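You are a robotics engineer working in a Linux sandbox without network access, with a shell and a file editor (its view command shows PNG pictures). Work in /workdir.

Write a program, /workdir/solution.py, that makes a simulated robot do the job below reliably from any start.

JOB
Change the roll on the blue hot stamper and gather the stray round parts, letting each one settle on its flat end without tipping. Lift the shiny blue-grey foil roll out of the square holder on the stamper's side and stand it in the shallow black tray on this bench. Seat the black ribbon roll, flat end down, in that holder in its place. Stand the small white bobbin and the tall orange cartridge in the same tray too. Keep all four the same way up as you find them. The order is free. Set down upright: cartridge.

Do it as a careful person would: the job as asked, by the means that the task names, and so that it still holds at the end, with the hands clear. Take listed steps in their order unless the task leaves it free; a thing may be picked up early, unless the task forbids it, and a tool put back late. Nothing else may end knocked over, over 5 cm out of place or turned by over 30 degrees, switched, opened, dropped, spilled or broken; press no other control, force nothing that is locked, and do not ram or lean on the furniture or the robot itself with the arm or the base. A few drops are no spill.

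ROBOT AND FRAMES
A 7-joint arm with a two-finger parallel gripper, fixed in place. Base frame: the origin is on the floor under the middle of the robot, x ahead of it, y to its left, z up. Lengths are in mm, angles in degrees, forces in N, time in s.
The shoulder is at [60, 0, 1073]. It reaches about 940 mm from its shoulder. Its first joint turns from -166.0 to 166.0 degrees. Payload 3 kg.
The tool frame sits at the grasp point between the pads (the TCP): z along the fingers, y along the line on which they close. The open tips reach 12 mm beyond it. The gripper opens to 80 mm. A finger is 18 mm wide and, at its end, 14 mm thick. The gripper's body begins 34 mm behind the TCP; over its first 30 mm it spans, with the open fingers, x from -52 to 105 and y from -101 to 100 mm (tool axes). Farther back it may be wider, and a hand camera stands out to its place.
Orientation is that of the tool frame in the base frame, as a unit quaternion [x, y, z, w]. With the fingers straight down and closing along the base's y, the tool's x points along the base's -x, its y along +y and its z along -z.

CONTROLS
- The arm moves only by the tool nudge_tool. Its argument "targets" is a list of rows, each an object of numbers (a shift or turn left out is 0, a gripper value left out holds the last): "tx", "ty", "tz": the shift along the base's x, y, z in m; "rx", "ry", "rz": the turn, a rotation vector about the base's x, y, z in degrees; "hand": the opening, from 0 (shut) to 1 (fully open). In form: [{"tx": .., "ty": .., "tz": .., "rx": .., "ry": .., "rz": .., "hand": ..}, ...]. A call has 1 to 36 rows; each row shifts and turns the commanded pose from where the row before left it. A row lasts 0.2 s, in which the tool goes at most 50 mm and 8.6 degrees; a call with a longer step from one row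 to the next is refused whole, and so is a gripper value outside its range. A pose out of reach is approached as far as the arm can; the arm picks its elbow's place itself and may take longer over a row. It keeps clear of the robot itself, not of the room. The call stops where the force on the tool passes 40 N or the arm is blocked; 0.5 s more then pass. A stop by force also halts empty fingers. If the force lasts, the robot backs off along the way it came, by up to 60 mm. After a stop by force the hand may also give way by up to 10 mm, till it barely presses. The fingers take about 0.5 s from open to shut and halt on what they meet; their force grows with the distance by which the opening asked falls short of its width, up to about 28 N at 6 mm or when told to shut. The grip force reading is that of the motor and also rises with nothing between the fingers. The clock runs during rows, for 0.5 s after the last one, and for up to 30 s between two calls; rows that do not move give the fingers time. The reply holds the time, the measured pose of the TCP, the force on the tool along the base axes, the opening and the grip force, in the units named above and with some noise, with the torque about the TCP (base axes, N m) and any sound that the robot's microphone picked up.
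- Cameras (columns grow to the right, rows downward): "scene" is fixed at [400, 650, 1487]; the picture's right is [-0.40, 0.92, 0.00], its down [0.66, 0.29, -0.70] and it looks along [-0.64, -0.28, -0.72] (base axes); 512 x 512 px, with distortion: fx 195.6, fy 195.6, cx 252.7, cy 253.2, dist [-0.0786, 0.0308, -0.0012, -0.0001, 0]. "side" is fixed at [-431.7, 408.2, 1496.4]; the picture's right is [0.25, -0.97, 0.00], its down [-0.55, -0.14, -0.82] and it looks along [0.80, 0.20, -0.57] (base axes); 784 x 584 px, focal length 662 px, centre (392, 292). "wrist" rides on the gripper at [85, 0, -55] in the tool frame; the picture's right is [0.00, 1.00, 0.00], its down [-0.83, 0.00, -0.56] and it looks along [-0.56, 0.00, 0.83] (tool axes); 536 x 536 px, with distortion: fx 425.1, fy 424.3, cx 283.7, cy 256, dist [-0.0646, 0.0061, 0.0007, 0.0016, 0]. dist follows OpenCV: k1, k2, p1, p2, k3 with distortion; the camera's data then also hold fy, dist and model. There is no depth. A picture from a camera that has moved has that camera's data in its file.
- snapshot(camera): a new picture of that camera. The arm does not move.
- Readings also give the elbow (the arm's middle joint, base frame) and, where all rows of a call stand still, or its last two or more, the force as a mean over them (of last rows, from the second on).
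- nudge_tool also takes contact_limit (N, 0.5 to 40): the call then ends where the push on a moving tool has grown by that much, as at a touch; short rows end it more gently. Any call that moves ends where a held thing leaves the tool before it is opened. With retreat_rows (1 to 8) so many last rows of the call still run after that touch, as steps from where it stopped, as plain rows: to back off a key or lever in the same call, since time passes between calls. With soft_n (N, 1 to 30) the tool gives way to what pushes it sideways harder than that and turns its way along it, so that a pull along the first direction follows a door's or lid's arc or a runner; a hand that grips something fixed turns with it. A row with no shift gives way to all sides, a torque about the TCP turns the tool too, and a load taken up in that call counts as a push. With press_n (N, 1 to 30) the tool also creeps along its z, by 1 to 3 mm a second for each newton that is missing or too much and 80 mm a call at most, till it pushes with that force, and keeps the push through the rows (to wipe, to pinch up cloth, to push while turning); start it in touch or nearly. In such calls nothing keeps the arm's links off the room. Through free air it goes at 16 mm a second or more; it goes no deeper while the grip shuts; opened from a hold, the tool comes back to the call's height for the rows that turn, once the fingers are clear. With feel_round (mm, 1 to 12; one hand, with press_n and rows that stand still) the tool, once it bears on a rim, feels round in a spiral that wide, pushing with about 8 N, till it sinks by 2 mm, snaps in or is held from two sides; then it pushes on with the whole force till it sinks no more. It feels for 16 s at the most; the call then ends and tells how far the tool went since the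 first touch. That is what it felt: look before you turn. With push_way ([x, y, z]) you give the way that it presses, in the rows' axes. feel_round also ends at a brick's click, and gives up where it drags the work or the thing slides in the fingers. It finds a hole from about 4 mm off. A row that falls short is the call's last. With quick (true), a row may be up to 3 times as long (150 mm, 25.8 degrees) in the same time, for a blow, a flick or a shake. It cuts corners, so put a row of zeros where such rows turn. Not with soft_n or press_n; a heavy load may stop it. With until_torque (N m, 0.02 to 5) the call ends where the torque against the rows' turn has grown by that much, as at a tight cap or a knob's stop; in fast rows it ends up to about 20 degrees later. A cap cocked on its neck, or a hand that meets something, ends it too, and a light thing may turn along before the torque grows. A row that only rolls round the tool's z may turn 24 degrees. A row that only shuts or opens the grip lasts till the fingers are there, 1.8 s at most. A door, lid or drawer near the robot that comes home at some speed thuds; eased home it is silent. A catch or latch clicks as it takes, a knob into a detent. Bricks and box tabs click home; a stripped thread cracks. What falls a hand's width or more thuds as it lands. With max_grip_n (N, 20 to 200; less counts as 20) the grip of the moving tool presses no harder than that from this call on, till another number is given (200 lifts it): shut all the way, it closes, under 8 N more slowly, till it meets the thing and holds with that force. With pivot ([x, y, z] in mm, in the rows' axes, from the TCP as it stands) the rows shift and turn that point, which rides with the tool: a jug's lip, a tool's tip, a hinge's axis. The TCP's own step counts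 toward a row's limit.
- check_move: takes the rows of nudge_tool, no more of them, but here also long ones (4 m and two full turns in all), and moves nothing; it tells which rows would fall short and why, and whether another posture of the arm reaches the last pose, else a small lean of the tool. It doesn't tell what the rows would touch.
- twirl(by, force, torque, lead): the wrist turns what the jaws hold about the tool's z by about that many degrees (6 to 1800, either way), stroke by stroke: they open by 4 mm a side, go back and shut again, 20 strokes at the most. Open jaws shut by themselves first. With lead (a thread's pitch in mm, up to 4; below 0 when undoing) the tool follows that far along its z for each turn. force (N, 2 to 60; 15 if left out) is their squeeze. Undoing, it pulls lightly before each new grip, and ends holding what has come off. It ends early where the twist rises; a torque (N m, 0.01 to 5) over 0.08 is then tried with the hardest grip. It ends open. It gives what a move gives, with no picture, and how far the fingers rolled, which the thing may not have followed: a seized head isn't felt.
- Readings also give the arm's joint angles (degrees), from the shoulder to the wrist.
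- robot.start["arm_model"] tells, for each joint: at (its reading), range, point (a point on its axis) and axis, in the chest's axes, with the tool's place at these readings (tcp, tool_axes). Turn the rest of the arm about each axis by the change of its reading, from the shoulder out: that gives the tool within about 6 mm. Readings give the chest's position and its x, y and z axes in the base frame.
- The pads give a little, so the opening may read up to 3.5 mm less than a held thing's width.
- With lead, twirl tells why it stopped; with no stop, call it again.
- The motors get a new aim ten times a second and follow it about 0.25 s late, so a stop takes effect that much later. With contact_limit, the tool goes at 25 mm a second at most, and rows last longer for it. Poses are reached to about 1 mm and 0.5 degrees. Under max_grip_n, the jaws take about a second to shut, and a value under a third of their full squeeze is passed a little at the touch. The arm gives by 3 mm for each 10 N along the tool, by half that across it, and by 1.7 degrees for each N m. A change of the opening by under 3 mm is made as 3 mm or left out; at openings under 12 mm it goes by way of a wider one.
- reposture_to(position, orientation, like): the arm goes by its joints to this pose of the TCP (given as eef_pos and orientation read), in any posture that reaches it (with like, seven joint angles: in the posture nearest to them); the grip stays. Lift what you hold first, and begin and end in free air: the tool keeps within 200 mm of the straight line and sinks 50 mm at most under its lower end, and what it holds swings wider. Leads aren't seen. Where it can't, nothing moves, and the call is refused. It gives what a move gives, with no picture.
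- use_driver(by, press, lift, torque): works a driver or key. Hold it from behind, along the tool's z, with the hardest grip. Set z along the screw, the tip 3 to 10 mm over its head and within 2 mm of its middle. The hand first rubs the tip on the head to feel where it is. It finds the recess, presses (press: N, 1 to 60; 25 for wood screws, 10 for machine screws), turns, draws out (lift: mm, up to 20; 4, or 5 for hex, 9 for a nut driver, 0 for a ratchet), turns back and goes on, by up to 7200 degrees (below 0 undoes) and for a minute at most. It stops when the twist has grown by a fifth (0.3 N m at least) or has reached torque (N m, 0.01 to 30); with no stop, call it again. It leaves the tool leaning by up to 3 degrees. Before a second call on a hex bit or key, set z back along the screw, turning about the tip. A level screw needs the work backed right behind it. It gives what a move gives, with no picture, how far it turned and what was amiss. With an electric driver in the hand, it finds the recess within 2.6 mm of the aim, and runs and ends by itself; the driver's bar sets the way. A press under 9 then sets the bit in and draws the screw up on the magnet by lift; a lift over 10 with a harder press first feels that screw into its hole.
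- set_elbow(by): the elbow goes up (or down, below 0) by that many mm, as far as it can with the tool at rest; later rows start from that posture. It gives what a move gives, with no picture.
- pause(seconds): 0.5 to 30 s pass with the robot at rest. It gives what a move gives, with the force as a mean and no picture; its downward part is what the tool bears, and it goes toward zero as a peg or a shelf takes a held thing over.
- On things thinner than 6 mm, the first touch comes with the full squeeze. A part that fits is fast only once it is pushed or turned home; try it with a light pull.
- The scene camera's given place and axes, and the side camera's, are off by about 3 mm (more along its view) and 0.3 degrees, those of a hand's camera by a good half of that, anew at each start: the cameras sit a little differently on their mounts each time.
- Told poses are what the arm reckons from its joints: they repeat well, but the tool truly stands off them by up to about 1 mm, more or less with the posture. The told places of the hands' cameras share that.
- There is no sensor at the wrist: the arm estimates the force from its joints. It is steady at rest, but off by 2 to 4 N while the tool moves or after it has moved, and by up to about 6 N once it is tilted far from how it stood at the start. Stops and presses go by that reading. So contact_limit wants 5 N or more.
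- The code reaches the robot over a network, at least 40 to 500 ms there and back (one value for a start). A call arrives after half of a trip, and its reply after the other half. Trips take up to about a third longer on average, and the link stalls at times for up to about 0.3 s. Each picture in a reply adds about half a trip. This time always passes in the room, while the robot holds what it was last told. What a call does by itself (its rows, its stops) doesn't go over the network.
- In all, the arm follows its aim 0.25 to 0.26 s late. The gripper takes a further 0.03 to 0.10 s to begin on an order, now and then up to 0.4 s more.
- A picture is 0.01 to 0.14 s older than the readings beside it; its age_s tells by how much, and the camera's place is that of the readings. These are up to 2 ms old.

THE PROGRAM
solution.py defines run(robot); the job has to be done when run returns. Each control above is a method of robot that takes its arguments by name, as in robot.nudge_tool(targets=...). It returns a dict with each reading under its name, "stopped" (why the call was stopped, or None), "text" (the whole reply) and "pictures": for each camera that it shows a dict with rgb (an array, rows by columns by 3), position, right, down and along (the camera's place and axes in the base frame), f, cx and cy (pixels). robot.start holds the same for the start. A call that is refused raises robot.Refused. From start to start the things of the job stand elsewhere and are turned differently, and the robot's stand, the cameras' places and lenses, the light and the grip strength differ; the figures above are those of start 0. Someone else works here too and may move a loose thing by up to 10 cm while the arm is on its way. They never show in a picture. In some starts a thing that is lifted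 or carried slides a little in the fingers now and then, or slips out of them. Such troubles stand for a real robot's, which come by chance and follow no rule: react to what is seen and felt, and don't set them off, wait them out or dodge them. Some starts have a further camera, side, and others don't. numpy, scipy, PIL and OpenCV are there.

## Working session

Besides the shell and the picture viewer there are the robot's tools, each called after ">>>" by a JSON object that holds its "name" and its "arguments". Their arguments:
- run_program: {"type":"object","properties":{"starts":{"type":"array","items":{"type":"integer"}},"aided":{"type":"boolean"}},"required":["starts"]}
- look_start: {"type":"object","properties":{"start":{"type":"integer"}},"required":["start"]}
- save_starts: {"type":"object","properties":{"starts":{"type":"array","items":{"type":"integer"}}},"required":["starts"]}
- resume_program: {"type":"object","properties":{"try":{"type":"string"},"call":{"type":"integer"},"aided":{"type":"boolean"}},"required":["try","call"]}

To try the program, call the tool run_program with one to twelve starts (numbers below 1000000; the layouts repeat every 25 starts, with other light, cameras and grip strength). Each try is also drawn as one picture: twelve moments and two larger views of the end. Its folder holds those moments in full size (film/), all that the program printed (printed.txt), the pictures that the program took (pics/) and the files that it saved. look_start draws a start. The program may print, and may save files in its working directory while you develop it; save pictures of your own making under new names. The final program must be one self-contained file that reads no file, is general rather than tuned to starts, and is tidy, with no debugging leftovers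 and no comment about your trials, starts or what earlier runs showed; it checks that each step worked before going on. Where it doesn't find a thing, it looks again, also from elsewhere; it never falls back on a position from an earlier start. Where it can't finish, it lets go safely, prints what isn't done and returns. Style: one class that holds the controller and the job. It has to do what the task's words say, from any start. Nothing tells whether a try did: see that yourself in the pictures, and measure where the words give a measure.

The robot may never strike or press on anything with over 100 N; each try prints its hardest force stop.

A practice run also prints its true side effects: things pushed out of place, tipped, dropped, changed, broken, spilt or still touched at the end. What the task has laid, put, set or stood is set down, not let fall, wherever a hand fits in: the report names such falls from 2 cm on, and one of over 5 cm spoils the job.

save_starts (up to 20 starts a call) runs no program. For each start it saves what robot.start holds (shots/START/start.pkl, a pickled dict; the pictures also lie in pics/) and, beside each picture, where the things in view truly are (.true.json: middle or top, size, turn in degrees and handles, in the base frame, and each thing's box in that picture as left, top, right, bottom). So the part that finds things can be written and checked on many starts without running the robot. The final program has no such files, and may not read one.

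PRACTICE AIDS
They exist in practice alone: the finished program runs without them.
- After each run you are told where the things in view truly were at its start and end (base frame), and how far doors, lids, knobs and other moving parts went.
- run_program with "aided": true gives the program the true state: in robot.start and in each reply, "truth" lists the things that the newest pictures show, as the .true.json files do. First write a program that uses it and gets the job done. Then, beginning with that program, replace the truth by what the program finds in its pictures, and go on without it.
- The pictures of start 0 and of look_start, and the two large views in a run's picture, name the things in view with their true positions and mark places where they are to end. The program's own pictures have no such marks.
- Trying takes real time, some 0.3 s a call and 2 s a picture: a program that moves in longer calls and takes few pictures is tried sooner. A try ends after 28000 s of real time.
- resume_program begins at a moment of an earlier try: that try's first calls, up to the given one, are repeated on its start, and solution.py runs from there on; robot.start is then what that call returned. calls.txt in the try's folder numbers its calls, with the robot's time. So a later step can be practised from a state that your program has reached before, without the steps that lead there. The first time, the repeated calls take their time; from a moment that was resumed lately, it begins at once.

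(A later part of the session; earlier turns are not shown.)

```bash
cd /workdir; cat > summ.py <<'E'
import pickle,json,glob,os
import numpy as np
for s in sorted(int(x) for x in os.listdir('shots')):
    d=pickle.load(open(f'shots/{s}/start.pkl','rb'))
    T={}
    for f in glob.glob(f'shots/{s}/pics/*.true.json'):
        for t in json.load(open(f))['things']: T[t['name']]=t
    print(s,list(d['pictures']),d['eef_pos'],d['orientation'],d['joint angles'],d['chest position'], d['pictures']['scene']['position'],d['pictures']['scene']['along'],d['pictures']['scene']['rgb'].shape,d['pictures']['scene']['f'],d['pictures']['wrist']['rgb'].shape,d['pictures']['wrist']['f'])
    for n,t in sorted(T.items()):
        print('    ',n,t.get('centre',t.get('top')),t.get('size'),t.get('yaw'),t.get('tilt'),t.get('foot_top_z'))
E
python3 summ.py
```

```text
0 ['scene', 'wrist', 'side'] [-46.4, 483.1, 1273.6] [0.0, 1.0, 0.0, 0.0] [47.4, -16.7, 46.2, 100.5, 11.9, 91.1, 92.6] [-0.1, 0.2, 1073.0] [ 400.  650. 1487.] [-0.6391 -0.2814 -0.7158] (512, 512, 3) 195.6 (536, 536, 3) 425.1
     bobbin [311.0, 325.0, 759.0] [39.0, 39.0, 32.0] -163.0 0 [743.0, 775.0]
     foil roll [219.0, 827.0, 983.0] [56.0, 56.0, 40.0] -45.0 0 [963.0, 1003.0]
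     glue cartridge [389.0, 799.0, 796.0] [37.0, 37.0, 106.0] -80.0 0 [743.0, 849.0]
     hot stamper foil holder [219.0, 827.0, 963.0] [62.0, 62.0] -45.0 None None
     hot stamper heat dial [41.0, 775.0, 1183.0] None None None None
     hot stamper power switch [-12.0, 830.0, 1183.0] None None None None
     ribbon roll [414.0, 303.0, 763.0] [54.0, 54.0, 40.0] -157.0 0 [743.0, 783.0]
     tray [174.0, 593.0, 754.0] [150.0, 170.0, 22.0] -95.0 0 [743.0, 765.0]
1 ['scene', 'wrist', 'side'] [25.1, 411.2, 1231.3] [0.0, 1.0, -0.001, 0.0] [67.1, -28.5, 21.3, 121.4, 10.1, 85.6, 85.3] [-0.0, -0.1, 1072.8] [ 400.  650. 1489.] [-0.4829 -0.4071 -0.7753] (512, 512, 3) 219.4 (536, 536, 3) 425.1
     bobbin [356.0, 390.0, 759.0] [39.0, 39.0, 32.0] 39.0 0 [743.0, 775.0]
     foil roll [255.0, 721.0, 983.0] [56.0, 56.0, 40.0] -45.0 0 [963.0, 1003.0]
     glue cartridge [341.0, 624.0, 796.0] [37.0, 37.0, 106.0] -107.0 0 [743.0, 849.0]
     hot stamper foil holder [255.0, 721.0, 963.0] [62.0, 62.0] -45.0 None None
     hot stamper hot head [131.0, 773.0, 1032.0] None None None None
     hot stamper right start button [60.0, 569.0, 813.0] None None None None
     ribbon roll [298.0, 256.0, 763.0] [54.0, 54.0, 40.0] 98.0 0 [743.0, 783.0]
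     tray [251.0, 456.0, 754.0] [150.0, 170.0, 22.0] -42.0 0 [743.0, 765.0]
2 ['scene', 'wrist', 'side'] [435.8, 287.1, 1258.7] [0.0, 1.0, -0.001, 0.0] [35.2, -15.0, 1.9, 107.3, 0.4, 87.7, 37.0] [-0.0, -0.0, 1072.9] [ 220.  500. 1487.] [ 0.4522 -0.2519 -0.8556] (512, 512, 3) 196.7 (536, 536, 3) 425.1
     bobbin [380.0, 624.0, 759.0] [39.0, 39.0, 32.0] -50.0 0 [743.0, 775.0]
     foil roll [325.0, 721.0, 983.0] [56.0, 56.0, 40.0] -45.0 0 [963.0, 1003.0]
     glue cartridge [526.0, 465.0, 796.0] [37.0, 37.0, 106.0] -4.0 0 [743.0, 849.0]
     hot staker heat dial [628.0, 287.0, 1183.0] None None None None
     hot staker hot head [683.0, 391.0, 1034.0] None None None None
     hot staker left start button [477.0, 322.0, 813.0] None None None None
     hot staker power switch [575.0, 342.0, 1183.0] None None None None
     hot stamper foil holder [325.0, 721.0, 963.0] [62.0, 62.0] -45.0 None None
     ribbon roll [448.0, 518.0, 763.0] [54.0, 54.0, 40.0] -120.0 0 [743.0, 783.0]
     tray [223.0, 475.0, 754.0] [150.0, 170.0, 22.0] 147.0 0 [743.0, 765.0]
3 ['scene', 'wrist', 'side'] [406.3, -134.5, 1259.0] [-0.001, 1.0, 0.0, 0.001] [-14.0, -32.9, -5.1, 122.7, -2.8, 89.9, -18.4] [0.1, 0.0, 1073.0] [  50.  500. 1487.] [ 0.6246 -0.5685 -0.5353] (512, 512, 3) 213.6 (536, 536, 3) 425.1
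     bobbin [643.0, 182.0, 759.0] [39.0, 39.0, 32.0] 22.0 0 [743.0, 775.0]
     foil roll [790.0, 480.0, 983.0] [56.0, 56.0, 40.0] -90.0 0 [963.0, 1003.0]
     glue cartridge [853.0, 421.0, 796.0] [37.0, 37.0, 106.0] -59.0 0 [743.0, 849.0]
     hot staker heat dial [697.0, -41.0, 1183.0] None None None None
     hot staker power switch [698.0, 35.0, 1183.0] None None None None
     hot stamper foil holder [790.0, 480.0, 963.0] [62.0, 62.0] -90.0 None None
     ribbon roll [528.0, 76.0, 763.0] [54.0, 54.0, 40.0] -121.0 0 [743.0, 783.0]
     tray [570.0, 323.0, 754.0] [150.0, 170.0, 22.0] 168.0 0 [743.0, 765.0]
4 ['scene', 'wrist', 'side'] [398.7, 161.8, 1199.7] [0.0, 1.0, 0.0, 0.0] [21.1, -33.4, 3.4, 131.9, 1.9, 81.5, 23.7] [0.1, 0.1, 1072.8] [ 220. -500. 1487.] [ 0.2699  0.696  -0.6654] (512, 512, 3) 258.7 (536, 536, 3) 425.1
     bobbin [419.0, -254.0, 759.0] [39.0, 39.0, 32.0] -105.0 0 [743.0, 775.0]
     foil roll [690.0, 180.0, 983.0] [56.0, 56.0, 40.0] -90.0 0 [963.0, 1003.0]
     glue cartridge [669.0, -134.0, 796.0] [37.0, 37.0, 106.0] 86.0 0 [743.0, 849.0]
     hot stamper foil holder [690.0, 180.0, 963.0] [62.0, 62.0] -90.0 None None
     hot stamper heat dial [527.0, 269.0, 1183.0] None None None None
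     hot stamper hot head [639.0, 304.0, 1032.0] None None None None
     hot stamper power switch [528.0, 345.0, 1183.0] None None None None
     hot stamper right start button [445.0, 210.0, 813.0] None None None None
     ribbon roll [520.0, -138.0, 763.0] [54.0, 54.0, 40.0] 27.0 0 [743.0, 783.0]
     tray [652.0, 54.0, 754.0] [150.0, 170.0, 22.0] -132.0 0 [743.0, 765.0]
5 ['scene', 'wrist', 'side'] [486.1, -111.8, 1285.3] [0.0, 1.0, 0.0, 0.0] [-11.3, -19.7, -2.7, 107.9, -0.9, 91.8, -13.8] [-0.0, -0.1, 1073.1] [  50.  500. 1327.] [ 0.7795 -0.4516 -0.4341] (512, 512, 3) 238.4 (536, 536, 3) 425.1
     bobbin [641.0, 61.0, 759.0] [39.0, 39.0, 32.0] -115.0 0 [743.0, 775.0]
     daily check instruction sleeve [916.0, -155.0, 1327.0] None None None None
     foil roll [640.0, 280.0, 983.0] [56.0, 56.0, 40.0] -90.0 0 [963.0, 1003.0]
     glue cartridge [753.0, 59.0, 796.0] [37.0, 37.0, 106.0] 135.0 0 [743.0, 849.0]
     hot staker heat dial [547.0, -241.0, 1183.0] None None None None
     hot staker hot head [660.0, -207.0, 1034.0] None None None None
     hot staker power switch [548.0, -165.0, 1183.0] None None None None
     hot stamper foil holder [640.0, 280.0, 963.0] [62.0, 62.0] -90.0 None None
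     ribbon roll [556.0, -47.0, 763.0] [54.0, 54.0, 40.0] 51.0 0 [743.0, 783.0]
     tray [413.0, 152.0, 754.0] [150.0, 170.0, 22.0] 121.0 0 [743.0, 765.0]
6 ['scene', 'wrist', 'side'] [448.2, 10.0, 1210.9] [0.001, 1.0, 0.0, 0.0] [0.2, -30.8, 1.0, 128.4, 0.5, 82.5, 1.0] [-0.1, -0.1, 1073.2] [ 220. -500. 1487.] [ 0.4413  0.5995 -0.6678] (512, 512, 3) 258.9 (536, 536, 3) 425.1
     bobbin [597.0, 499.0, 759.0] [39.0, 39.0, 32.0] -150.0 0 [743.0, 775.0]
     foil roll [431.0, 615.0, 983.0] [56.0, 56.0, 40.0] -45.0 0 [963.0, 1003.0]
     glue cartridge [719.0, 436.0, 796.0] [37.0, 37.0, 106.0] -43.0 0 [743.0, 849.0]
     hot staker heat dial [734.0, 181.0, 1183.0] None None None None
     hot staker power switch [681.0, 236.0, 1183.0] None None None None
     hot stamper foil holder [431.0, 615.0, 963.0] [62.0, 62.0] -45.0 None None
     ribbon roll [445.0, 177.0, 763.0] [54.0, 54.0, 40.0] -56.0 0 [743.0, 783.0]
     tray [352.0, 361.0, 754.0] [150.0, 170.0, 22.0] 147.0 0 [743.0, 765.0]
7 ['scene', 'wrist', 'side'] [538.9, -76.3, 1216.3] [-0.001, 1.0, 0.001, -0.001] [-6.5, -13.7, -2.3, 112.4, -0.5, 81.4, -8.7] [-0.0, 0.2, 1073.0] [ 400. -500. 1487.] [-0.0181  0.6097 -0.7924] (512, 512, 3) 235.6 (536, 536, 3) 425.1
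     bobbin [553.0, -418.0, 759.0] [39.0, 39.0, 32.0] 16.0 0 [743.0, 775.0]
     foil roll [651.0, -254.0, 983.0] [56.0, 56.0, 40.0] -135.0 0 [963.0, 1003.0]
     glue cartridge [509.0, -350.0, 796.0] [37.0, 37.0, 106.0] -85.0 0 [743.0, 849.0]
     hot stamper foil holder [651.0, -254.0, 963.0] [62.0, 62.0] -135.0 None None
     hot stamper heat dial [598.0, -76.0, 1183.0] None None None None
     hot stamper hot head [702.0, -131.0, 1032.0] None None None None
     hot stamper left start button [633.0, 75.0, 813.0] None None None None
     hot stamper power switch [653.0, -23.0, 1183.0] None None None None
     hot stamper right start button [499.0, -60.0, 813.0] None None None None
     hot stamping instruction sleeve [817.0, -17.0, 1438.0] None None None None
     ribbon roll [103.0, -389.0, 763.0] [54.0, 54.0, 40.0] 33.0 0 [743.0, 783.0]
     tray [340.0, -255.0, 754.0] [150.0, 170.0, 22.0] -119.0 0 [743.0, 765.0]
8 ['scene', 'wrist', 'side'] [443.8, 49.6, 1195.4] [0.0, 1.0, 0.0, 0.0] [4.7, -31.2, 2.1, 130.9, 1.1, 80.3, 6.3] [0.0, -0.1, 1073.2] [ 220.  500. 1327.] [ 0.3979 -0.8682 -0.2965] (512, 512, 3) 279.9 (536, 536, 3) 425.1
     bobbin [606.0, -370.0, 759.0] [39.0, 39.0, 32.0] -65.0 0 [743.0, 775.0]
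     foil roll [721.0, -255.0, 983.0] [56.0, 56.0, 40.0] -135.0 0 [963.0, 1003.0]
     glue cartridge [552.0, -269.0, 796.0] [37.0, 37.0, 106.0] 97.0 0 [743.0, 849.0]
     hot stamper foil holder [721.0, -255.0, 963.0] [62.0, 62.0] -135.0 None None
     hot stamper heat dial [669.0, -77.0, 1183.0] None None None None
     hot stamper hot head [773.0, -131.0, 1032.0] None None None None
     hot stamper power switch [724.0, -24.0, 1183.0] None None None None
     hot stamper right start button [569.0, -60.0, 813.0] None None None None
     ribbon roll [245.0, -307.0, 763.0] [54.0, 54.0, 40.0] 10.0 0 [743.0, 783.0]
     tray [423.0, -195.0, 754.0] [150.0, 170.0, 22.0] 151.0 0 [743.0, 765.0]
9 ['scene', 'wrist', 'side'] [307.5, 298.0, 1265.4] [0.0, 1.0, 0.0, 0.0] [43.2, -29.8, 5.1, 119.4, 2.5, 90.3, 47.7] [0.0, -0.2, 1073.0] [  50. -500. 1487.] [ 0.4581  0.6872 -0.5639] (512, 512, 3) 279.7 (536, 536, 3) 425.1
     bobbin [771.0, 62.0, 759.0] [39.0, 39.0, 32.0] 138.0 0 [743.0, 775.0]
     foil roll [740.0, 280.0, 983.0] [56.0, 56.0, 40.0] -90.0 0 [963.0, 1003.0]
     glue cartridge [507.0, 253.0, 796.0] [37.0, 37.0, 106.0] -176.0 0 [743.0, 849.0]
     hot stamper foil holder [740.0, 280.0, 963.0] [62.0, 62.0] -90.0 None None
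     hot stamper heat dial [577.0, 369.0, 1183.0] None None None None
     hot stamper power switch [578.0, 445.0, 1183.0] None None None None
     ribbon roll [675.0, 72.0, 763.0] [54.0, 54.0, 40.0] -95.0 0 [743.0, 783.0]
     tray [479.0, 121.0, 754.0] [150.0, 170.0, 22.0] 4.0 0 [743.0, 765.0]
10 ['scene', 'wrist', 'side'] [-20.7, 383.7, 1264.6] [0.0, 1.0, 0.001, 0.002] [70.1, -32.1, 22.7, 118.6, 11.7, 91.3, 89.9] [-0.0, 0.2, 1073.0] [ 400.  650. 1487.] [-0.6401 -0.2004 -0.7417] (512, 512, 3) 195.6 (536, 536, 3) 425.1
     bobbin [332.0, 615.0, 759.0] [39.0, 39.0, 32.0] -58.0 0 [743.0, 775.0]
     foil roll [148.0, 827.0, 983.0] [56.0, 56.0, 40.0] -45.0 0 [963.0, 1003.0]
     glue cartridge [381.0, 694.0, 796.0] [37.0, 37.0, 106.0] 31.0 0 [743.0, 849.0]
     hot stamper foil holder [148.0, 827.0, 963.0] [62.0, 62.0] -45.0 None None
     ribbon roll [197.0, 365.0, 763.0] [54.0, 54.0, 40.0] 63.0 0 [743.0, 783.0]
     tray [86.0, 536.0, 754.0] [150.0, 170.0, 22.0] 52.0 0 [743.0, 765.0]
11 ['scene', 'wrist', 'side'] [71.3, -394.6, 1187.4] [0.0, 1.0, 0.0, 0.0] [-85.2, -29.9, -2.5, 131.1, -1.3, 78.8, -87.2] [-0.0, -0.0, 1073.1] [  50.1 -649.8 1486.3] [ 0.0785  0.3013 -0.9503] (512, 512, 3) 208.1 (536, 536, 3) 425.1
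     bobbin [38.0, -405.0, 759.0] [39.0, 39.0, 32.0] 38.0 0 [743.0, 775.0]
     foil roll [330.0, -690.0, 983.0] [56.0, 56.0, 40.0] 180.0 0 [963.0, 1003.0]
     glue cartridge [105.0, -707.0, 796.0] [37.0, 37.0, 106.0] -121.0 0 [743.0, 849.0]
     hot staker heat dial [-191.0, -597.0, 1183.0] None None None None
     hot staker hot head [-157.0, -709.0, 1034.0] None None None None
     hot staker left start button [-60.0, -515.0, 813.0] None None None None
     hot staker power switch [-115.0, -598.0, 1183.0] None None None None
     hot stamper foil holder [330.0, -690.0, 963.0] [62.0, 62.0] 180.0 None None
     hot stamper heat dial [419.0, -527.0, 1183.0] None None None None
     ribbon roll [50.0, -486.0, 763.0] [54.0, 54.0, 40.0] 39.0 0 [743.0, 783.0]
     tray [217.0, -469.0, 754.0] [150.0, 170.0, 22.0] 70.0 0 [743.0, 765.0]
12 ['scene', 'wrist', 'side'] [152.4, 525.1, 1191.5] [0.0, 1.0, 0.001, 0.0] [78.6, -5.4, 1.4, 107.1, 0.1, 78.3, 79.9] [0.1, -0.0, 1073.1] [ 400.  650. 1327.] [-0.8062 -0.1552 -0.5709] (512, 512, 3) 195.4 (536, 536, 3) 425.1
     bobbin [224.0, 571.0, 759.0] [39.0, 39.0, 32.0] 177.0 0 [743.0, 775.0]
     foil roll [78.0, 827.0, 983.0] [56.0, 56.0, 40.0] -45.0 0 [963.0, 1003.0]
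     glue cartridge [0.0, 718.0, 796.0] [37.0, 37.0, 106.0] 118.0 0 [743.0, 849.0]
     hot staker heat dial [381.0, 393.0, 1183.0] None None None None
     hot staker hot head [436.0, 497.0, 1034.0] None None None None
     hot staker left start button [230.0, 428.0, 813.0] None None None None
     hot staker power switch [328.0, 448.0, 1183.0] None None None None
     hot stamper foil holder [78.0, 827.0, 963.0] [62.0, 62.0] -45.0 None None
     hot stamper heat dial [-100.0, 775.0, 1183.0] None None None None
     hot stamper hot head [-46.0, 879.0, 1032.0] None None None None
     hot stamper power switch [-153.0, 830.0, 1183.0] None None None None
     ribbon roll [236.0, 305.0, 763.0] [54.0, 54.0, 40.0] -36.0 0 [743.0, 783.0]
     tray [27.0, 523.0, 754.0] [150.0, 170.0, 22.0] -61.0 0 [743.0, 765.0]
13 ['scene', 'wrist', 'side'] [500.8, -216.0, 1196.9] [0.0, 1.0, 0.0, 0.0] [-2.4, -13.9, -21.2, 114.3, -5.0, 78.8, -21.9] [0.2, 0.1, 1073.1] [  50.  650. 1327.] [ 0.0384 -0.9964 -0.0758] (512, 512, 3) 236.7 (536, 536, 3) 425.1
     bobbin [544.0, -457.0, 759.0] [39.0, 39.0, 32.0] 2.0 0 [743.0, 775.0]
     foil roll [651.0, -325.0, 983.0] [56.0, 56.0, 40.0] -135.0 0 [963.0, 1003.0]
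     glue cartridge [284.0, -407.0, 796.0] [37.0, 37.0, 106.0] 45.0 0 [743.0, 849.0]
     hot staker power switch [271.0, -575.0, 1183.0] None None None None
     hot stamper foil holder [651.0, -325.0, 963.0] [62.0, 62.0] -135.0 None None
     hot stamper heat dial [598.0, -147.0, 1183.0] None None None None
     hot stamper hot head [702.0, -202.0, 1032.0] None None None None
     hot stamper power switch [653.0, -94.0, 1183.0] None None None None
     hot stamper right start button [499.0, -131.0, 813.0] None None None None
     hot stamping instruction sleeve [817.0, -88.0, 1438.0] None None None None
     ribbon roll [211.0, -383.0, 763.0] [54.0, 54.0, 40.0] -71.0 0 [743.0, 783.0]
     tray [397.0, -279.0, 754.0] [150.0, 170.0, 22.0] -116.0 0 [743.0, 765.0]
14 ['scene', 'wrist', 'side'] [-66.1, 403.7, 1260.5] [0.0, 1.0, 0.0, 0.0] [76.4, -26.4, 23.5, 114.9, 10.2, 89.5, 97.6] [-0.0, -0.2, 1072.8] [ 400. -500. 1487.] [-0.0964  0.853  -0.5129] (512, 512, 3) 240.7 (536, 536, 3) 425.1
     bobbin [228.0, 427.0, 759.0] [39.0, 39.0, 32.0] -47.0 0 [743.0, 775.0]
     foil roll [78.0, 898.0, 983.0] [56.0, 56.0, 40.0] -45.0 0 [963.0, 1003.0]
     glue cartridge [255.0, 747.0, 796.0] [37.0, 37.0, 106.0] -121.0 0 [743.0, 849.0]
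     hot staker power switch [328.0, 519.0, 1183.0] None None None None
     hot stamper foil holder [78.0, 898.0, 963.0] [62.0, 62.0] -45.0 None None
     ribbon roll [154.0, 402.0, 763.0] [54.0, 54.0, 40.0] -48.0 0 [743.0, 783.0]
     tray [17.0, 601.0, 754.0] [150.0, 170.0, 22.0] 60.0 0 [743.0, 765.0]
15 ['scene', 'wrist', 'side'] [408.6, 355.0, 1266.5] [0.0, 1.0, 0.0, 0.0] [44.7, -10.4, 0.8, 101.6, 0.1, 88.8, 45.4] [-0.1, -0.0, 1073.1] [  50.  500. 1327.] [ 0.8761 -0.1079 -0.4699] (512, 512, 3) 201.5 (536, 536, 3) 425.1
     bobbin [738.0, 211.0, 759.0] [39.0, 39.0, 32.0] -3.0 0 [743.0, 775.0]
     foil roll [640.0, 430.0, 983.0] [56.0, 56.0, 40.0] -90.0 0 [963.0, 1003.0]
     glue cartridge [691.0, 387.0, 796.0] [37.0, 37.0, 106.0] -114.0 0 [743.0, 849.0]
     hot staker power switch [548.0, -15.0, 1183.0] None None None None
     hot stamper foil holder [640.0, 430.0, 963.0] [62.0, 62.0] -90.0 None None
     hot stamper heat dial [477.0, 519.0, 1183.0] None None None None
     hot stamper hot head [589.0, 554.0, 1032.0] None None None None
< truncated lines 165-267 >
...t staker heat dial [497.0, 59.0, 1183.0] None None None None
     hot staker hot head [610.0, 93.0, 1034.0] None None None None
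     hot staker left start button [415.0, 190.0, 813.0] None None None None
     hot staker power switch [498.0, 135.0, 1183.0] None None None None
     hot staker right start button [415.0, 0.0, 813.0] None None None None
     hot stamper foil holder [590.0, 580.0, 963.0] [62.0, 62.0] -90.0 None None
     ribbon roll [344.0, 19.0, 763.0] [54.0, 54.0, 40.0] -92.0 0 [743.0, 783.0]
     tray [345.0, 461.0, 754.0] [150.0, 170.0, 22.0] 71.0 0 [743.0, 765.0]
25 ['scene', 'wrist', 'side'] [410.1, 260.1, 1253.8] [0.0, 1.0, 0.0, 0.0] [31.7, -21.6, 3.9, 114.3, 1.4, 87.3, 35.3] [-0.1, 0.2, 1073.1] [  50.  500. 1487.] [ 0.5732 -0.1333 -0.8085] (512, 512, 3) 195.9 (536, 536, 3) 425.1
     bobbin [311.0, 325.0, 759.0] [39.0, 39.0, 32.0] -163.0 0 [743.0, 775.0]
     foil roll [219.0, 827.0, 983.0] [56.0, 56.0, 40.0] -45.0 0 [963.0, 1003.0]
     glue cartridge [389.0, 799.0, 796.0] [37.0, 37.0, 106.0] -80.0 0 [743.0, 849.0]
     hot staker heat dial [522.0, 393.0, 1183.0] None None None None
     hot staker hot head [577.0, 497.0, 1034.0] None None None None
     hot staker power switch [469.0, 448.0, 1183.0] None None None None
     hot stamper foil holder [219.0, 827.0, 963.0] [62.0, 62.0] -45.0 None None
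     ribbon roll [414.0, 303.0, 763.0] [54.0, 54.0, 40.0] -157.0 0 [743.0, 783.0]
     tray [174.0, 593.0, 754.0] [150.0, 170.0, 22.0] -95.0 0 [743.0, 765.0]
26 ['scene', 'wrist', 'side'] [334.6, 182.3, 1244.6] [0.001, 1.0, 0.001, 0.0] [25.7, -40.7, 5.2, 130.2, 3.4, 90.3, 29.8] [-0.2, 0.1, 1073.0] [  50.  500. 1489.] [ 0.5918 -0.2558 -0.7645] (512, 512, 3) 240.4 (536, 536, 3) 425.1
     bobbin [356.0, 390.0, 759.0] [39.0, 39.0, 32.0] 39.0 0 [743.0, 775.0]
     foil roll [255.0, 721.0, 983.0] [56.0, 56.0, 40.0] -45.0 0 [963.0, 1003.0]
     glue cartridge [341.0, 624.0, 796.0] [37.0, 37.0, 106.0] -107.0 0 [743.0, 849.0]
     hot staker heat dial [557.0, 287.0, 1183.0] None None None None
     hot staker hot head [613.0, 391.0, 1034.0] None None None None
     hot staker power switch [504.0, 342.0, 1183.0] None None None None
     hot stamper foil holder [255.0, 721.0, 963.0] [62.0, 62.0] -45.0 None None
     ribbon roll [298.0, 256.0, 763.0] [54.0, 54.0, 40.0] 98.0 0 [743.0, 783.0]
     tray [251.0, 456.0, 754.0] [150.0, 170.0, 22.0] -42.0 0 [743.0, 765.0]
27 ['scene', 'wrist', 'side'] [290.5, 363.3, 1187.9] [0.001, 1.0, -0.001, 0.0] [54.8, -23.5, 2.4, 125.7, 1.0, 77.8, 56.8] [0.1, -0.1, 1072.9] [  50.  500. 1327.] [ 0.735  -0.0706 -0.6744] (512, 512, 3) 195.6 (536, 536, 3) 425.1
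     bobbin [381.0, 624.0, 759.0] [39.0, 39.0, 32.0] -50.0 0 [743.0, 775.0]
     foil roll [325.0, 721.0, 983.0] [56.0, 56.0, 40.0] -45.0 0 [963.0, 1003.0]
     glue cartridge [526.0, 465.0, 796.0] [37.0, 37.0, 106.0] -4.0 0 [743.0, 849.0]
     hot staker heat dial [628.0, 287.0, 1183.0] None None None None
     hot staker hot head [683.0, 391.0, 1034.0] None None None None
     hot staker left start button [477.0, 322.0, 813.0] None None None None
     hot staker power switch [575.0, 342.0, 1183.0] None None None None
     hot stamper foil holder [325.0, 721.0, 963.0] [62.0, 62.0] -45.0 None None
     hot stamper heat dial [147.0, 669.0, 1183.0] None None None None
     hot stamper hot head [202.0, 772.0, 1032.0] None None None None
     ribbon roll [448.0, 518.0, 763.0] [54.0, 54.0, 40.0] -120.0 0 [743.0, 783.0]
     tray [224.0, 475.0, 754.0] [150.0, 170.0, 22.0] 147.0 0 [743.0, 765.0]
28 ['scene', 'wrist', 'side'] [160.1, 347.0, 1286.0] [0.002, 1.0, 0.0, 0.0] [73.6, -33.2, 0.2, 119.0, 0.1, 94.1, 74.0] [-0.0, -0.1, 1073.2] [  50.  650. 1487.] [ 0.5902 -0.5081 -0.6273] (512, 512, 3) 211.1 (536, 536, 3) 425.1
     bobbin [643.0, 182.0, 759.0] [39.0, 39.0, 32.0] 22.0 0 [743.0, 775.0]
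     foil roll [790.0, 480.0, 983.0] [56.0, 56.0, 40.0] -90.0 0 [963.0, 1003.0]
     glue cartridge [853.0, 421.0, 796.0] [37.0, 37.0, 106.0] -59.0 0 [743.0, 849.0]
     hot stamper foil holder [790.0, 480.0, 963.0] [62.0, 62.0] -90.0 None None
     ribbon roll [528.0, 76.0, 763.0] [54.0, 54.0, 40.0] -121.0 0 [743.0, 783.0]
     tray [570.0, 323.0, 754.0] [150.0, 170.0, 22.0] 168.0 0 [743.0, 765.0]
29 ['scene', 'wrist', 'side'] [422.7, 144.1, 1192.1] [0.0, 1.0, 0.001, 0.001] [17.7, -30.8, 3.1, 131.0, 1.7, 79.6, 20.1] [0.1, -0.0, 1072.9] [  50. -500. 1487.] [ 0.6209  0.5092 -0.5959] (512, 512, 3) 260.2 (536, 536, 3) 425.1
     bobbin [419.0, -254.0, 759.0] [39.0, 39.0, 32.0] -105.0 0 [743.0, 775.0]
     foil roll [690.0, 180.0, 983.0] [56.0, 56.0, 40.0] -90.0 0 [963.0, 1003.0]
     glue cartridge [669.0, -134.0, 796.0] [37.0, 37.0, 106.0] 86.0 0 [743.0, 849.0]
     hot staker power switch [598.0, -265.0, 1183.0] None None None None
     hot stamper foil holder [690.0, 180.0, 963.0] [62.0, 62.0] -90.0 None None
     hot stamper heat dial [527.0, 269.0, 1183.0] None None None None
     hot stamper hot head [639.0, 304.0, 1032.0] None None None None
     hot stamper power switch [528.0, 345.0, 1183.0] None None None None
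     hot stamper right start button [445.0, 210.0, 813.0] None None None None
     ribbon roll [520.0, -138.0, 763.0] [54.0, 54.0, 40.0] 27.0 0 [743.0, 783.0]
     tray [652.0, 54.0, 754.0] [150.0, 170.0, 22.0] -132.0 0 [743.0, 765.0]
30 ['scene', 'wrist', 'side'] [423.2, 1.4, 1234.5] [0.0, 1.0, 0.0, 0.0] [-0.1, -34.8, 0.2, 127.8, 0.1, 87.0, 0.1] [-0.2, 0.1, 1072.8] [  50.  500. 1327.] [ 0.6775 -0.5458 -0.4931] (512, 512, 3) 248.1 (536, 536, 3) 425.1
     bobbin [641.0, 61.0, 759.0] [39.0, 39.0, 32.0] -115.0 0 [743.0, 775.0]
     foil roll [640.0, 280.0, 983.0] [56.0, 56.0, 40.0] -90.0 0 [963.0, 1003.0]
     glue cartridge [753.0, 59.0, 796.0] [37.0, 37.0, 106.0] 135.0 0 [743.0, 849.0]
     hot staker heat dial [547.0, -241.0, 1183.0] None None None None
     hot staker hot head [660.0, -207.0, 1034.0] None None None None
     hot staker left start button [465.0, -110.0, 813.0] None None None None
     hot staker power switch [548.0, -165.0, 1183.0] None None None None
     hot stamper foil holder [640.0, 280.0, 963.0] [62.0, 62.0] -90.0 None None
     hot stamper heat dial [477.0, 369.0, 1183.0] None None None None
     hot stamper power switch [478.0, 445.0, 1183.0] None None None None
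     ribbon roll [556.0, -47.0, 763.0] [54.0, 54.0, 40.0] 51.0 0 [743.0, 783.0]
     tray [413.0, 152.0, 754.0] [150.0, 170.0, 22.0] 121.0 0 [743.0, 765.0]
31 ['scene', 'wrist', 'side'] [163.6, 376.8, 1276.3] [0.0, 1.0, 0.0, 0.0] [73.0, -28.6, 1.2, 117.0, 0.6, 91.6, 74.0] [-0.0, 0.0, 1072.9] [ 400. -500. 1487.] [ 0.2256  0.8846 -0.408 ] (512, 512, 3) 230.6 (536, 536, 3) 425.1
     bobbin [597.0, 499.0, 759.0] [39.0, 39.0, 32.0] -150.0 0 [743.0, 775.0]
     foil roll [431.0, 615.0, 983.0] [56.0, 56.0, 40.0] -45.0 0 [963.0, 1003.0]
     glue cartridge [719.0, 436.0, 796.0] [37.0, 37.0, 106.0] -43.0 0 [743.0, 849.0]
     hot stamper foil holder [431.0, 615.0, 963.0] [62.0, 62.0] -45.0 None None
     hot stamper heat dial [253.0, 563.0, 1183.0] None None None None
     hot stamper hot head [308.0, 666.0, 1032.0] None None None None
     hot stamper power switch [201.0, 618.0, 1183.0] None None None None
     hot stamping instruction sleeve [195.0, 781.0, 1438.0] None None None None
     ribbon roll [445.0, 177.0, 763.0] [54.0, 54.0, 40.0] -56.0 0 [743.0, 783.0]
     tray [352.0, 361.0, 754.0] [150.0, 170.0, 22.0] 147.0 0 [743.0, 765.0]
32 ['scene', 'wrist', 'side'] [356.4, -187.6, 1181.1] [0.0, 1.0, 0.0, 0.0] [-23.8, -38.3, -6.5, 137.8, -4.1, 80.3, -28.2] [-0.1, 0.2, 1072.9] [ 400. -500. 1487.] [ 0.0175  0.5568 -0.8305] (512, 512, 3) 274.3 (536, 536, 3) 425.1
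     bobbin [553.0, -418.0, 759.0] [39.0, 39.0, 32.0] 16.0 0 [743.0, 775.0]
     foil roll [651.0, -254.0, 983.0] [56.0, 56.0, 40.0] -135.0 0 [963.0, 1003.0]
     glue cartridge [509.0, -350.0, 796.0] [37.0, 37.0, 106.0] -85.0 0 [743.0, 849.0]
     hot staker heat dial [217.0, -557.0, 1183.0] None None None None
     hot staker left start button [251.0, -406.0, 813.0] None None None None
     hot staker power switch [271.0, -504.0, 1183.0] None None None None
     hot stamper foil holder [651.0, -254.0, 963.0] [62.0, 62.0] -135.0 None None
     hot stamper heat dial [598.0, -76.0, 1183.0] None None None None
     hot stamper hot head [702.0, -131.0, 1032.0] None None None None
     hot stamper right start button [499.0, -60.0, 813.0] None None None None
     ribbon roll [103.0, -389.0, 763.0] [54.0, 54.0, 40.0] 33.0 0 [743.0, 783.0]
     tray [340.0, -255.0, 754.0] [150.0, 170.0, 22.0] -119.0 0 [743.0, 765.0]
33 ['scene', 'wrist', 'side'] [397.6, 137.3, 1279.3] [-0.001, 1.0, -0.001, 0.0] [14.5, -33.1, 5.3, 119.8, 2.8, 93.3, 19.0] [-0.1, -0.0, 1073.0] [  50.  650. 1487.] [ 0.5567 -0.7708 -0.3098] (512, 512, 3) 282.3 (536, 536, 3) 425.1
     bobbin [606.0, -370.0, 759.0] [39.0, 39.0, 32.0] -65.0 0 [743.0, 775.0]
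     foil roll [721.0, -255.0, 983.0] [56.0, 56.0, 40.0] -135.0 0 [963.0, 1003.0]
     glue cartridge [552.0, -269.0, 796.0] [37.0, 37.0, 106.0] 97.0 0 [743.0, 849.0]
     hot stamper foil holder [721.0, -255.0, 963.0] [62.0, 62.0] -135.0 None None
     hot stamper heat dial [669.0, -77.0, 1183.0] None None None None
     hot stamper power switch [724.0, -24.0, 1183.0] None None None None
     ribbon roll [245.0, -307.0, 763.0] [54.0, 54.0, 40.0] 10.0 0 [743.0, 783.0]
     tray [423.0, -195.0, 754.0] [150.0, 170.0, 22.0] 151.0 0 [743.0, 765.0]
34 ['scene', 'wrist', 'side'] [495.2, 85.3, 1287.8] [-0.001, 1.0, 0.0, 0.0] [7.0, -19.1, 3.2, 107.0, 1.0, 92.1, 10.0] [-0.1, -0.0, 1073.0] [ 220. -500. 1487.] [ 0.614   0.6841 -0.3937] (512, 512, 3) 233.7 (536, 536, 3) 425.1
     bobbin [771.0, 62.0, 759.0] [39.0, 39.0, 32.0] 138.0 0 [743.0, 775.0]
     foil roll [740.0, 280.0, 983.0] [56.0, 56.0, 40.0] -90.0 0 [963.0, 1003.0]
     glue cartridge [507.0, 253.0, 796.0] [37.0, 37.0, 106.0] -176.0 0 [743.0, 849.0]
     hot staker heat dial [647.0, -241.0, 1183.0] None None None None
     hot staker power switch [648.0, -165.0, 1183.0] None None None None
     hot stamper foil holder [740.0, 280.0, 963.0] [62.0, 62.0] -90.0 None None
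     hot stamper heat dial [577.0, 369.0, 1183.0] None None None None
     hot stamper power switch [578.0, 445.0, 1183.0] None None None None
     ribbon roll [675.0, 72.0, 763.0] [54.0, 54.0, 40.0] -95.0 0 [743.0, 783.0]
     tray [479.0, 121.0, 754.0] [150.0, 170.0, 22.0] 4.0 0 [743.0, 765.0]
35 ['scene', 'wrist', 'side'] [-165.3, 528.0, 1283.1] [-0.001, 1.0, 0.0, 0.001] [66.0, 7.5, 51.7, 81.1, -6.0, 94.3, 116.9] [-0.0, 0.1, 1072.9] [ 400.  500. 1487.] [-0.696   0.2623 -0.6684] (512, 512, 3) 195.6 (536, 536, 3) 425.1
     bobbin [332.0, 615.0, 759.0] [39.0, 39.0, 32.0] -58.0 0 [743.0, 775.0]
     foil roll [148.0, 827.0, 983.0] [56.0, 56.0, 40.0] -45.0 0 [963.0, 1003.0]
     glue cartridge [381.0, 694.0, 796.0] [37.0, 37.0, 106.0] 31.0 0 [743.0, 849.0]
     hot stamper foil holder [148.0, 827.0, 963.0] [62.0, 62.0] -45.0 None None
     hot stamper heat dial [-29.0, 775.0, 1183.0] None None None None
     ribbon roll [197.0, 365.0, 763.0] [54.0, 54.0, 40.0] 63.0 0 [743.0, 783.0]
     tray [86.0, 536.0, 754.0] [150.0, 170.0, 22.0] 52.0 0 [743.0, 765.0]
36 ['scene', 'wrist', 'side'] [324.1, -333.8, 1227.7] [0.0, 1.0, 0.0, 0.001] [-21.7, -26.8, -23.5, 120.2, -10.4, 84.6, -41.9] [-0.2, -0.0, 1073.0] [  50. -650. 1487.] [ 0.4399  0.4575 -0.7728] (512, 512, 3) 195.6 (536, 536, 3) 425.1
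     bobbin [38.0, -405.0, 759.0] [39.0, 39.0, 32.0] 38.0 0 [743.0, 775.0]
     foil roll [330.0, -690.0, 983.0] [56.0, 56.0, 40.0] 180.0 0 [963.0, 1003.0]
     glue cartridge [105.0, -707.0, 796.0] [37.0, 37.0, 106.0] -121.0 0 [743.0, 849.0]
     hot stamper foil holder [330.0, -690.0, 963.0] [62.0, 62.0] -180.0 None None
     hot stamper heat dial [419.0, -527.0, 1183.0] None None None None
     hot stamper hot head [454.0, -639.0, 1032.0] None None None None
     hot stamper right start button [360.0, -445.0, 813.0] None None None None
     ribbon roll [50.0, -486.0, 763.0] [54.0, 54.0, 40.0] 39.0 0 [743.0, 783.0]
     tray [217.0, -469.0, 754.0] [150.0, 170.0, 22.0] 70.0 0 [743.0, 765.0]
37 ['scene', 'wrist', 'side'] [100.2, 400.8, 1227.6] [0.001, 1.0, 0.0, 0.0] [74.8, -28.3, 7.3, 123.7, 3.4, 84.4, 81.0] [-0.1, -0.2, 1073.0] [ 220.  650. 1487.] [-0.428  -0.3312 -0.8409] (512, 512, 3) 222.0 (536, 536, 3) 425.1
     bobbin [224.0, 571.0, 759.0] [39.0, 39.0, 32.0] 177.0 0 [743.0, 775.0]
     foil roll [78.0, 827.0, 983.0] [56.0, 56.0, 40.0] -45.0 0 [963.0, 1003.0]
     glue cartridge [0.0, 718.0, 796.0] [37.0, 37.0, 106.0] 118.0 0 [743.0, 849.0]
     hot staker hot head [436.0, 497.0, 1034.0] None None None None
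     hot staker left start button [230.0, 428.0, 813.0] None None None None
     hot staker power switch [328.0, 448.0, 1183.0] None None None None
     hot stamper foil holder [78.0, 827.0, 963.0] [62.0, 62.0] -45.0 None None
     hot stamper heat dial [-100.0, 775.0, 1183.0] None None None None
     ribbon roll [236.0, 305.0, 763.0] [54.0, 54.0, 40.0] -36.0 0 [743.0, 783.0]
     tray [27.0, 523.0, 754.0] [150.0, 170.0, 22.0] -61.0 0 [743.0, 765.0]
38 ['scene', 'wrist', 'side'] [270.9, -294.0, 1262.9] [-0.001, 1.0, 0.001, 0.0] [-26.4, -36.7, -18.9, 122.7, -11.1, 92.5, -42.3] [-0.2, 0.2, 1073.0] [  50.  500. 1487.] [ 0.2886 -0.8274 -0.4818] (512, 512, 3) 265.7 (536, 536, 3) 425.1
     bobbin [544.0, -457.0, 759.0] [39.0, 39.0, 32.0] 2.0 0 [743.0, 775.0]
     foil roll [651.0, -325.0, 983.0] [56.0, 56.0, 40.0] -135.0 0 [963.0, 1003.0]
     glue cartridge [284.0, -407.0, 796.0] [37.0, 37.0, 106.0] 45.0 0 [743.0, 849.0]
     hot staker heat dial [217.0, -628.0, 1183.0] None None None None
     hot staker power switch [271.0, -575.0, 1183.0] None None None None
     hot stamper foil holder [651.0, -325.0, 963.0] [62.0, 62.0] -135.0 None None
     hot stamper heat dial [598.0, -147.0, 1183.0] None None None None
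     hot stamper power switch [653.0, -94.0, 1183.0] None None None None
     ribbon roll [211.0, -383.0, 763.0] [54.0, 54.0, 40.0] -71.0 0 [743.0, 783.0]
     tray [397.0, -279.0, 754.0] [150.0, 170.0, 22.0] -116.0 0 [743.0, 765.0]
39 ['scene', 'wrist', 'side'] [-17.9, 439.9, 1234.0] [-0.001, 1.0, 0.002, -0.001] [45.3, -29.8, 42.0, 115.4, 19.5, 87.7, 82.5] [-0.0, -0.1, 1073.2] [ 220.  500. 1487.] [-0.4723 -0.0191 -0.8812] (512, 512, 3) 230.7 (536, 536, 3) 425.1
     bobbin [228.0, 427.0, 759.0] [39.0, 39.0, 32.0] -47.0 0 [743.0, 775.0]
     foil roll [78.0, 898.0, 983.0] [56.0, 56.0, 40.0] -45.0 0 [963.0, 1003.0]
     glue cartridge [255.0, 747.0, 796.0] [37.0, 37.0, 106.0] -121.0 0 [743.0, 849.0]
     hot staker power switch [328.0, 519.0, 1183.0] None None None None
     hot stamper foil holder [78.0, 898.0, 963.0] [62.0, 62.0] -45.0 None None
     hot stamper heat dial [-100.0, 846.0, 1183.0] None None None None
     ribbon roll [154.0, 402.0, 763.0] [54.0, 54.0, 40.0] -48.0 0 [743.0, 783.0]
     tray [17.0, 601.0, 754.0] [150.0, 170.0, 22.0] 60.0 0 [743.0, 765.0]
```

```bash
cd /workdir; cat > util.py <<'E'
import pickle,json,glob,os
import numpy as np
def truth(s):
    T={}
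    for f in glob.glob(f'shots/{s}/pics/*.true.json'):
        for t in json.load(open(f))['things']: T[t['name']]=t
    return T
def start(s): return pickle.load(open(f'shots/{s}/start.pkl','rb'))
def rz(a):
    a=np.radians(a); return np.array([[np.cos(a),-np.sin(a),0],[np.sin(a),np.cos(a),0],[0,0,1]])
E
cat > summ2.py <<'E'
from util import *
seen={}
for s in range(25):
    T=truth(s)
    if s+25<40:
        for k,v in truth(s+25).items(): T.setdefault(k,v)
    h=T['hot stamper foil holder']; o=np.array(h['top'])*[1,1,0]; R=rz(h['yaw'])
    L=lambda p:(R.T@(np.array(p)-o)).round().astype(int)
    r=lambda p:int(np.hypot(p[0]-60,p[1]))
    out=f"{s:2d} H{h['top'][:2]} y{h['yaw']:.0f} r{r(h['top'])} base{L([60,0,0])[:2]}"
    for n in ['tray','ribbon roll','bobbin','glue cartridge']:
        if n in T: out+=f" {n[:3]}{L(T[n]['centre'])[:2]}r{r(T[n]['centre'])}"
    out+=f" ty{(T['tray']['yaw']-h['yaw'])%180:.0f}"
    print(out)
    for n,t in T.items():
        if n.startswith('hot') or 'sleeve' in n: seen.setdefault(n,set()).add(tuple(int(x) for x in L(t.get('centre',t.get('top')))))
for n,v in seen.items(): print(n,list(v)[:3])
E
python3 summ2.py
```

```text
 0 H[219.0, 827.0] y-45 r842 base[ 472 -697] tra[ 134 -197]r603 rib[ 508 -233]r465 bob[ 420 -290]r410 glu[140 100]r864 ty130
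 1 H[255.0, 721.0] y-45 r746 base[ 372 -648] tra[ 185 -190]r494 rib[ 359 -298]r349 bob[ 305 -163]r489 glu[129  -8]r684 ty3
 2 H[325.0, 721.0] y-45 r768 base[ 322 -697] tra[ 102 -246]r502 rib[231 -57]r647 bob[107 -30]r701 glu[323 -39]r658 ty12
 3 H[790.0, 480.0] y-90 r873 base[ 480 -730] tra[ 157 -220]r603 rib[ 404 -262]r474 bob[ 298 -147]r610 glu[59 63]r897 ty78
 4 H[690.0, 180.0] y-90 r655 base[ 180 -630] tra[126 -38]r594 rib[ 318 -170]r480 bob[ 434 -271]r439 glu[314 -21]r623 ty138
 5 H[640.0, 280.0] y-90 r644 base[ 280 -580] tra[ 128 -227]r384 rib[327 -84]r498 bob[219   1]r584 glu[221 113]r695 ty31
 6 H[431.0, 615.0] y-45 r718 base[ 173 -697] tra[ 124 -235]r464 rib[ 320 -300]r423 bob[199  35]r733 glu[330  77]r790 ty12
 7 H[651.0, -254.0] y-135 r643 base[ 238 -598] tra[ 221 -219]r378 rib[ 483 -292]r391 bob[185  47]r646 glu[168 -33]r569 ty16
 8 H[721.0, -255.0] y-135 r708 base[ 287 -648] tra[ 168 -253]r412 rib[ 373 -300]r358 bob[163   0]r659 glu[ 129 -110]r560 ty106
 9 H[740.0, 280.0] y-90 r735 base[ 280 -680] tra[ 159 -261]r436 rib[208 -65]r619 bob[218  31]r713 glu[  27 -233]r513 ty94
10 H[148.0, 827.0] y-45 r831 base[ 523 -647] tra[ 162 -250]r536 rib[ 361 -292]r389 bob[280 -20]r672 glu[259  71]r764 ty97
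11 H[330.0, -690.0] y180 r740 base[ 270 -690] tra[ 113 -221]r494 rib[ 280 -204]r486 bob[ 292 -285]r405 glu[225  17]r708 ty70
12 H[78.0, 827.0] y-45 r827 base[ 572 -598] tra[ 179 -251]r524 rib[ 481 -257]r352 bob[284 -78]r594 glu[  22 -132]r720 ty164
13 H[651.0, -325.0] y-135 r674 base[ 188 -648] tra[ 147 -212]r437 rib[ 352 -270]r411 bob[169  18]r665 glu[ 317 -202]r464 ty19
14 H[78.0, 898.0] y-45 r898 base[ 622 -648] tra[ 167 -253]r602 rib[ 404 -297]r412 bob[ 439 -227]r458 glu[232  18]r772 ty105
15 H[640.0, 430.0] y-90 r722 base[ 430 -580] tra[ 127 -230]r462 rib[ 285 -241]r368 bob[219  98]r710 glu[43 51]r740 ty104
16 H[120.0, 590.0] y0 r593 base[ -60 -590] tra[139 -46]r579 rib[ 482 -275]r626 bob[308  89]r772 glu[ 322 -193]r550 ty98
17 H[219.0, 757.0] y-45 r773 base[ 423 -648] tra[ 154 -212]r511 rib[ 484 -278]r374 bob[245 -59]r615 glu[292   5]r665 ty89
18 H[78.0, 827.0] y-45 r827 base[ 572 -598] tra[ 235 -204]r518 rib[ 440 -256]r366 bob[ 91 -14]r756 glu[ 69 123]r878 ty107
19 H[640.0, 530.0] y-90 r785 base[ 530 -580] tra[105 -78]r657 rib[ 481 -298]r286 bob[ 164 -289]r467 glu[311  35]r652 ty109
20 H[790.0, 280.0] y-90 r781 base[ 280 -730] tra[ 196 -107]r628 rib[ 515 -257]r528 bob[339 -63]r669 glu[207 141]r874 ty1
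21 H[740.0, 430.0] y-90 r804 base[ 430 -680] tra[ 116 -217]r559 rib[283 -87]r610 bob[ 415 -268]r412 glu[ 326 -164]r526 ty171
22 H[290.0, 757.0] y-45 r791 base[ 373 -698] tra[ 110 -194]r568 rib[ 322 -180]r520 bob[ 448 -296]r408 glu[120  96]r833 ty84
23 H[590.0, 580.0] y-90 r785 base[ 580 -530] tra[ 171 -231]r506 rib[ 471 -244]r306 bob[ 313 -169]r449 glu[245  32]r654 ty168
24 H[590.0, 580.0] y-90 r785 base[ 580 -530] tra[ 119 -245]r541 rib[ 561 -246]r284 bob[147 -39]r654 glu[130  79]r757 ty161
hot stamper foil holder [(0, 0, 963)]
hot stamper heat dial [(-88, -162, 1183), (-88, -163, 1183), (-89, -163, 1183)]
hot stamper power switch [(-165, -162, 1183), (-165, -161, 1183)]
hot staker heat dial [(520, -93, 1183), (521, -93, 1183)]
hot staker power switch [(445, -92, 1183), (444, -92, 1183), (445, -91, 1183)]
hot staker hot head [(487, 20, 1034), (486, 20, 1034), (487, 19, 1034)]
hot stamper hot head [(-124, -51, 1032), (-123, -51, 1032), (-124, -52, 1032)]
hot stamper right start button [(-30, -245, 813)]
hot staker left start button [(390, -175, 813)]
daily check instruction sleeve [(435, 276, 1327)]
hot stamping instruction sleeve [(-285, -50, 1438), (-284, -49, 1438)]
hot stamper left start button [(-220, -245, 813)]
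hot staker right start button [(580, -175, 813)]
```

```bash
cd /workdir; python3 -c "
from util import *
from PIL import Image
ims=[]
for s in [1,3,4,7,11,13]:
    d=start(s)['pictures']
    row=[np.array(Image.fromarray(d[c]['rgb']).resize((int(d[c]['rgb'].shape[1]*330/d[c]['rgb'].shape[0]),330))) for c in ['scene','wrist','side']]
    ims.append(np.hstack(row))
Image.fromarray(np.hstack([np.vstack(ims[:3]),np.vstack(ims[3:])])).save('/tmp/m.png')
"
```

```text
(no output)
```

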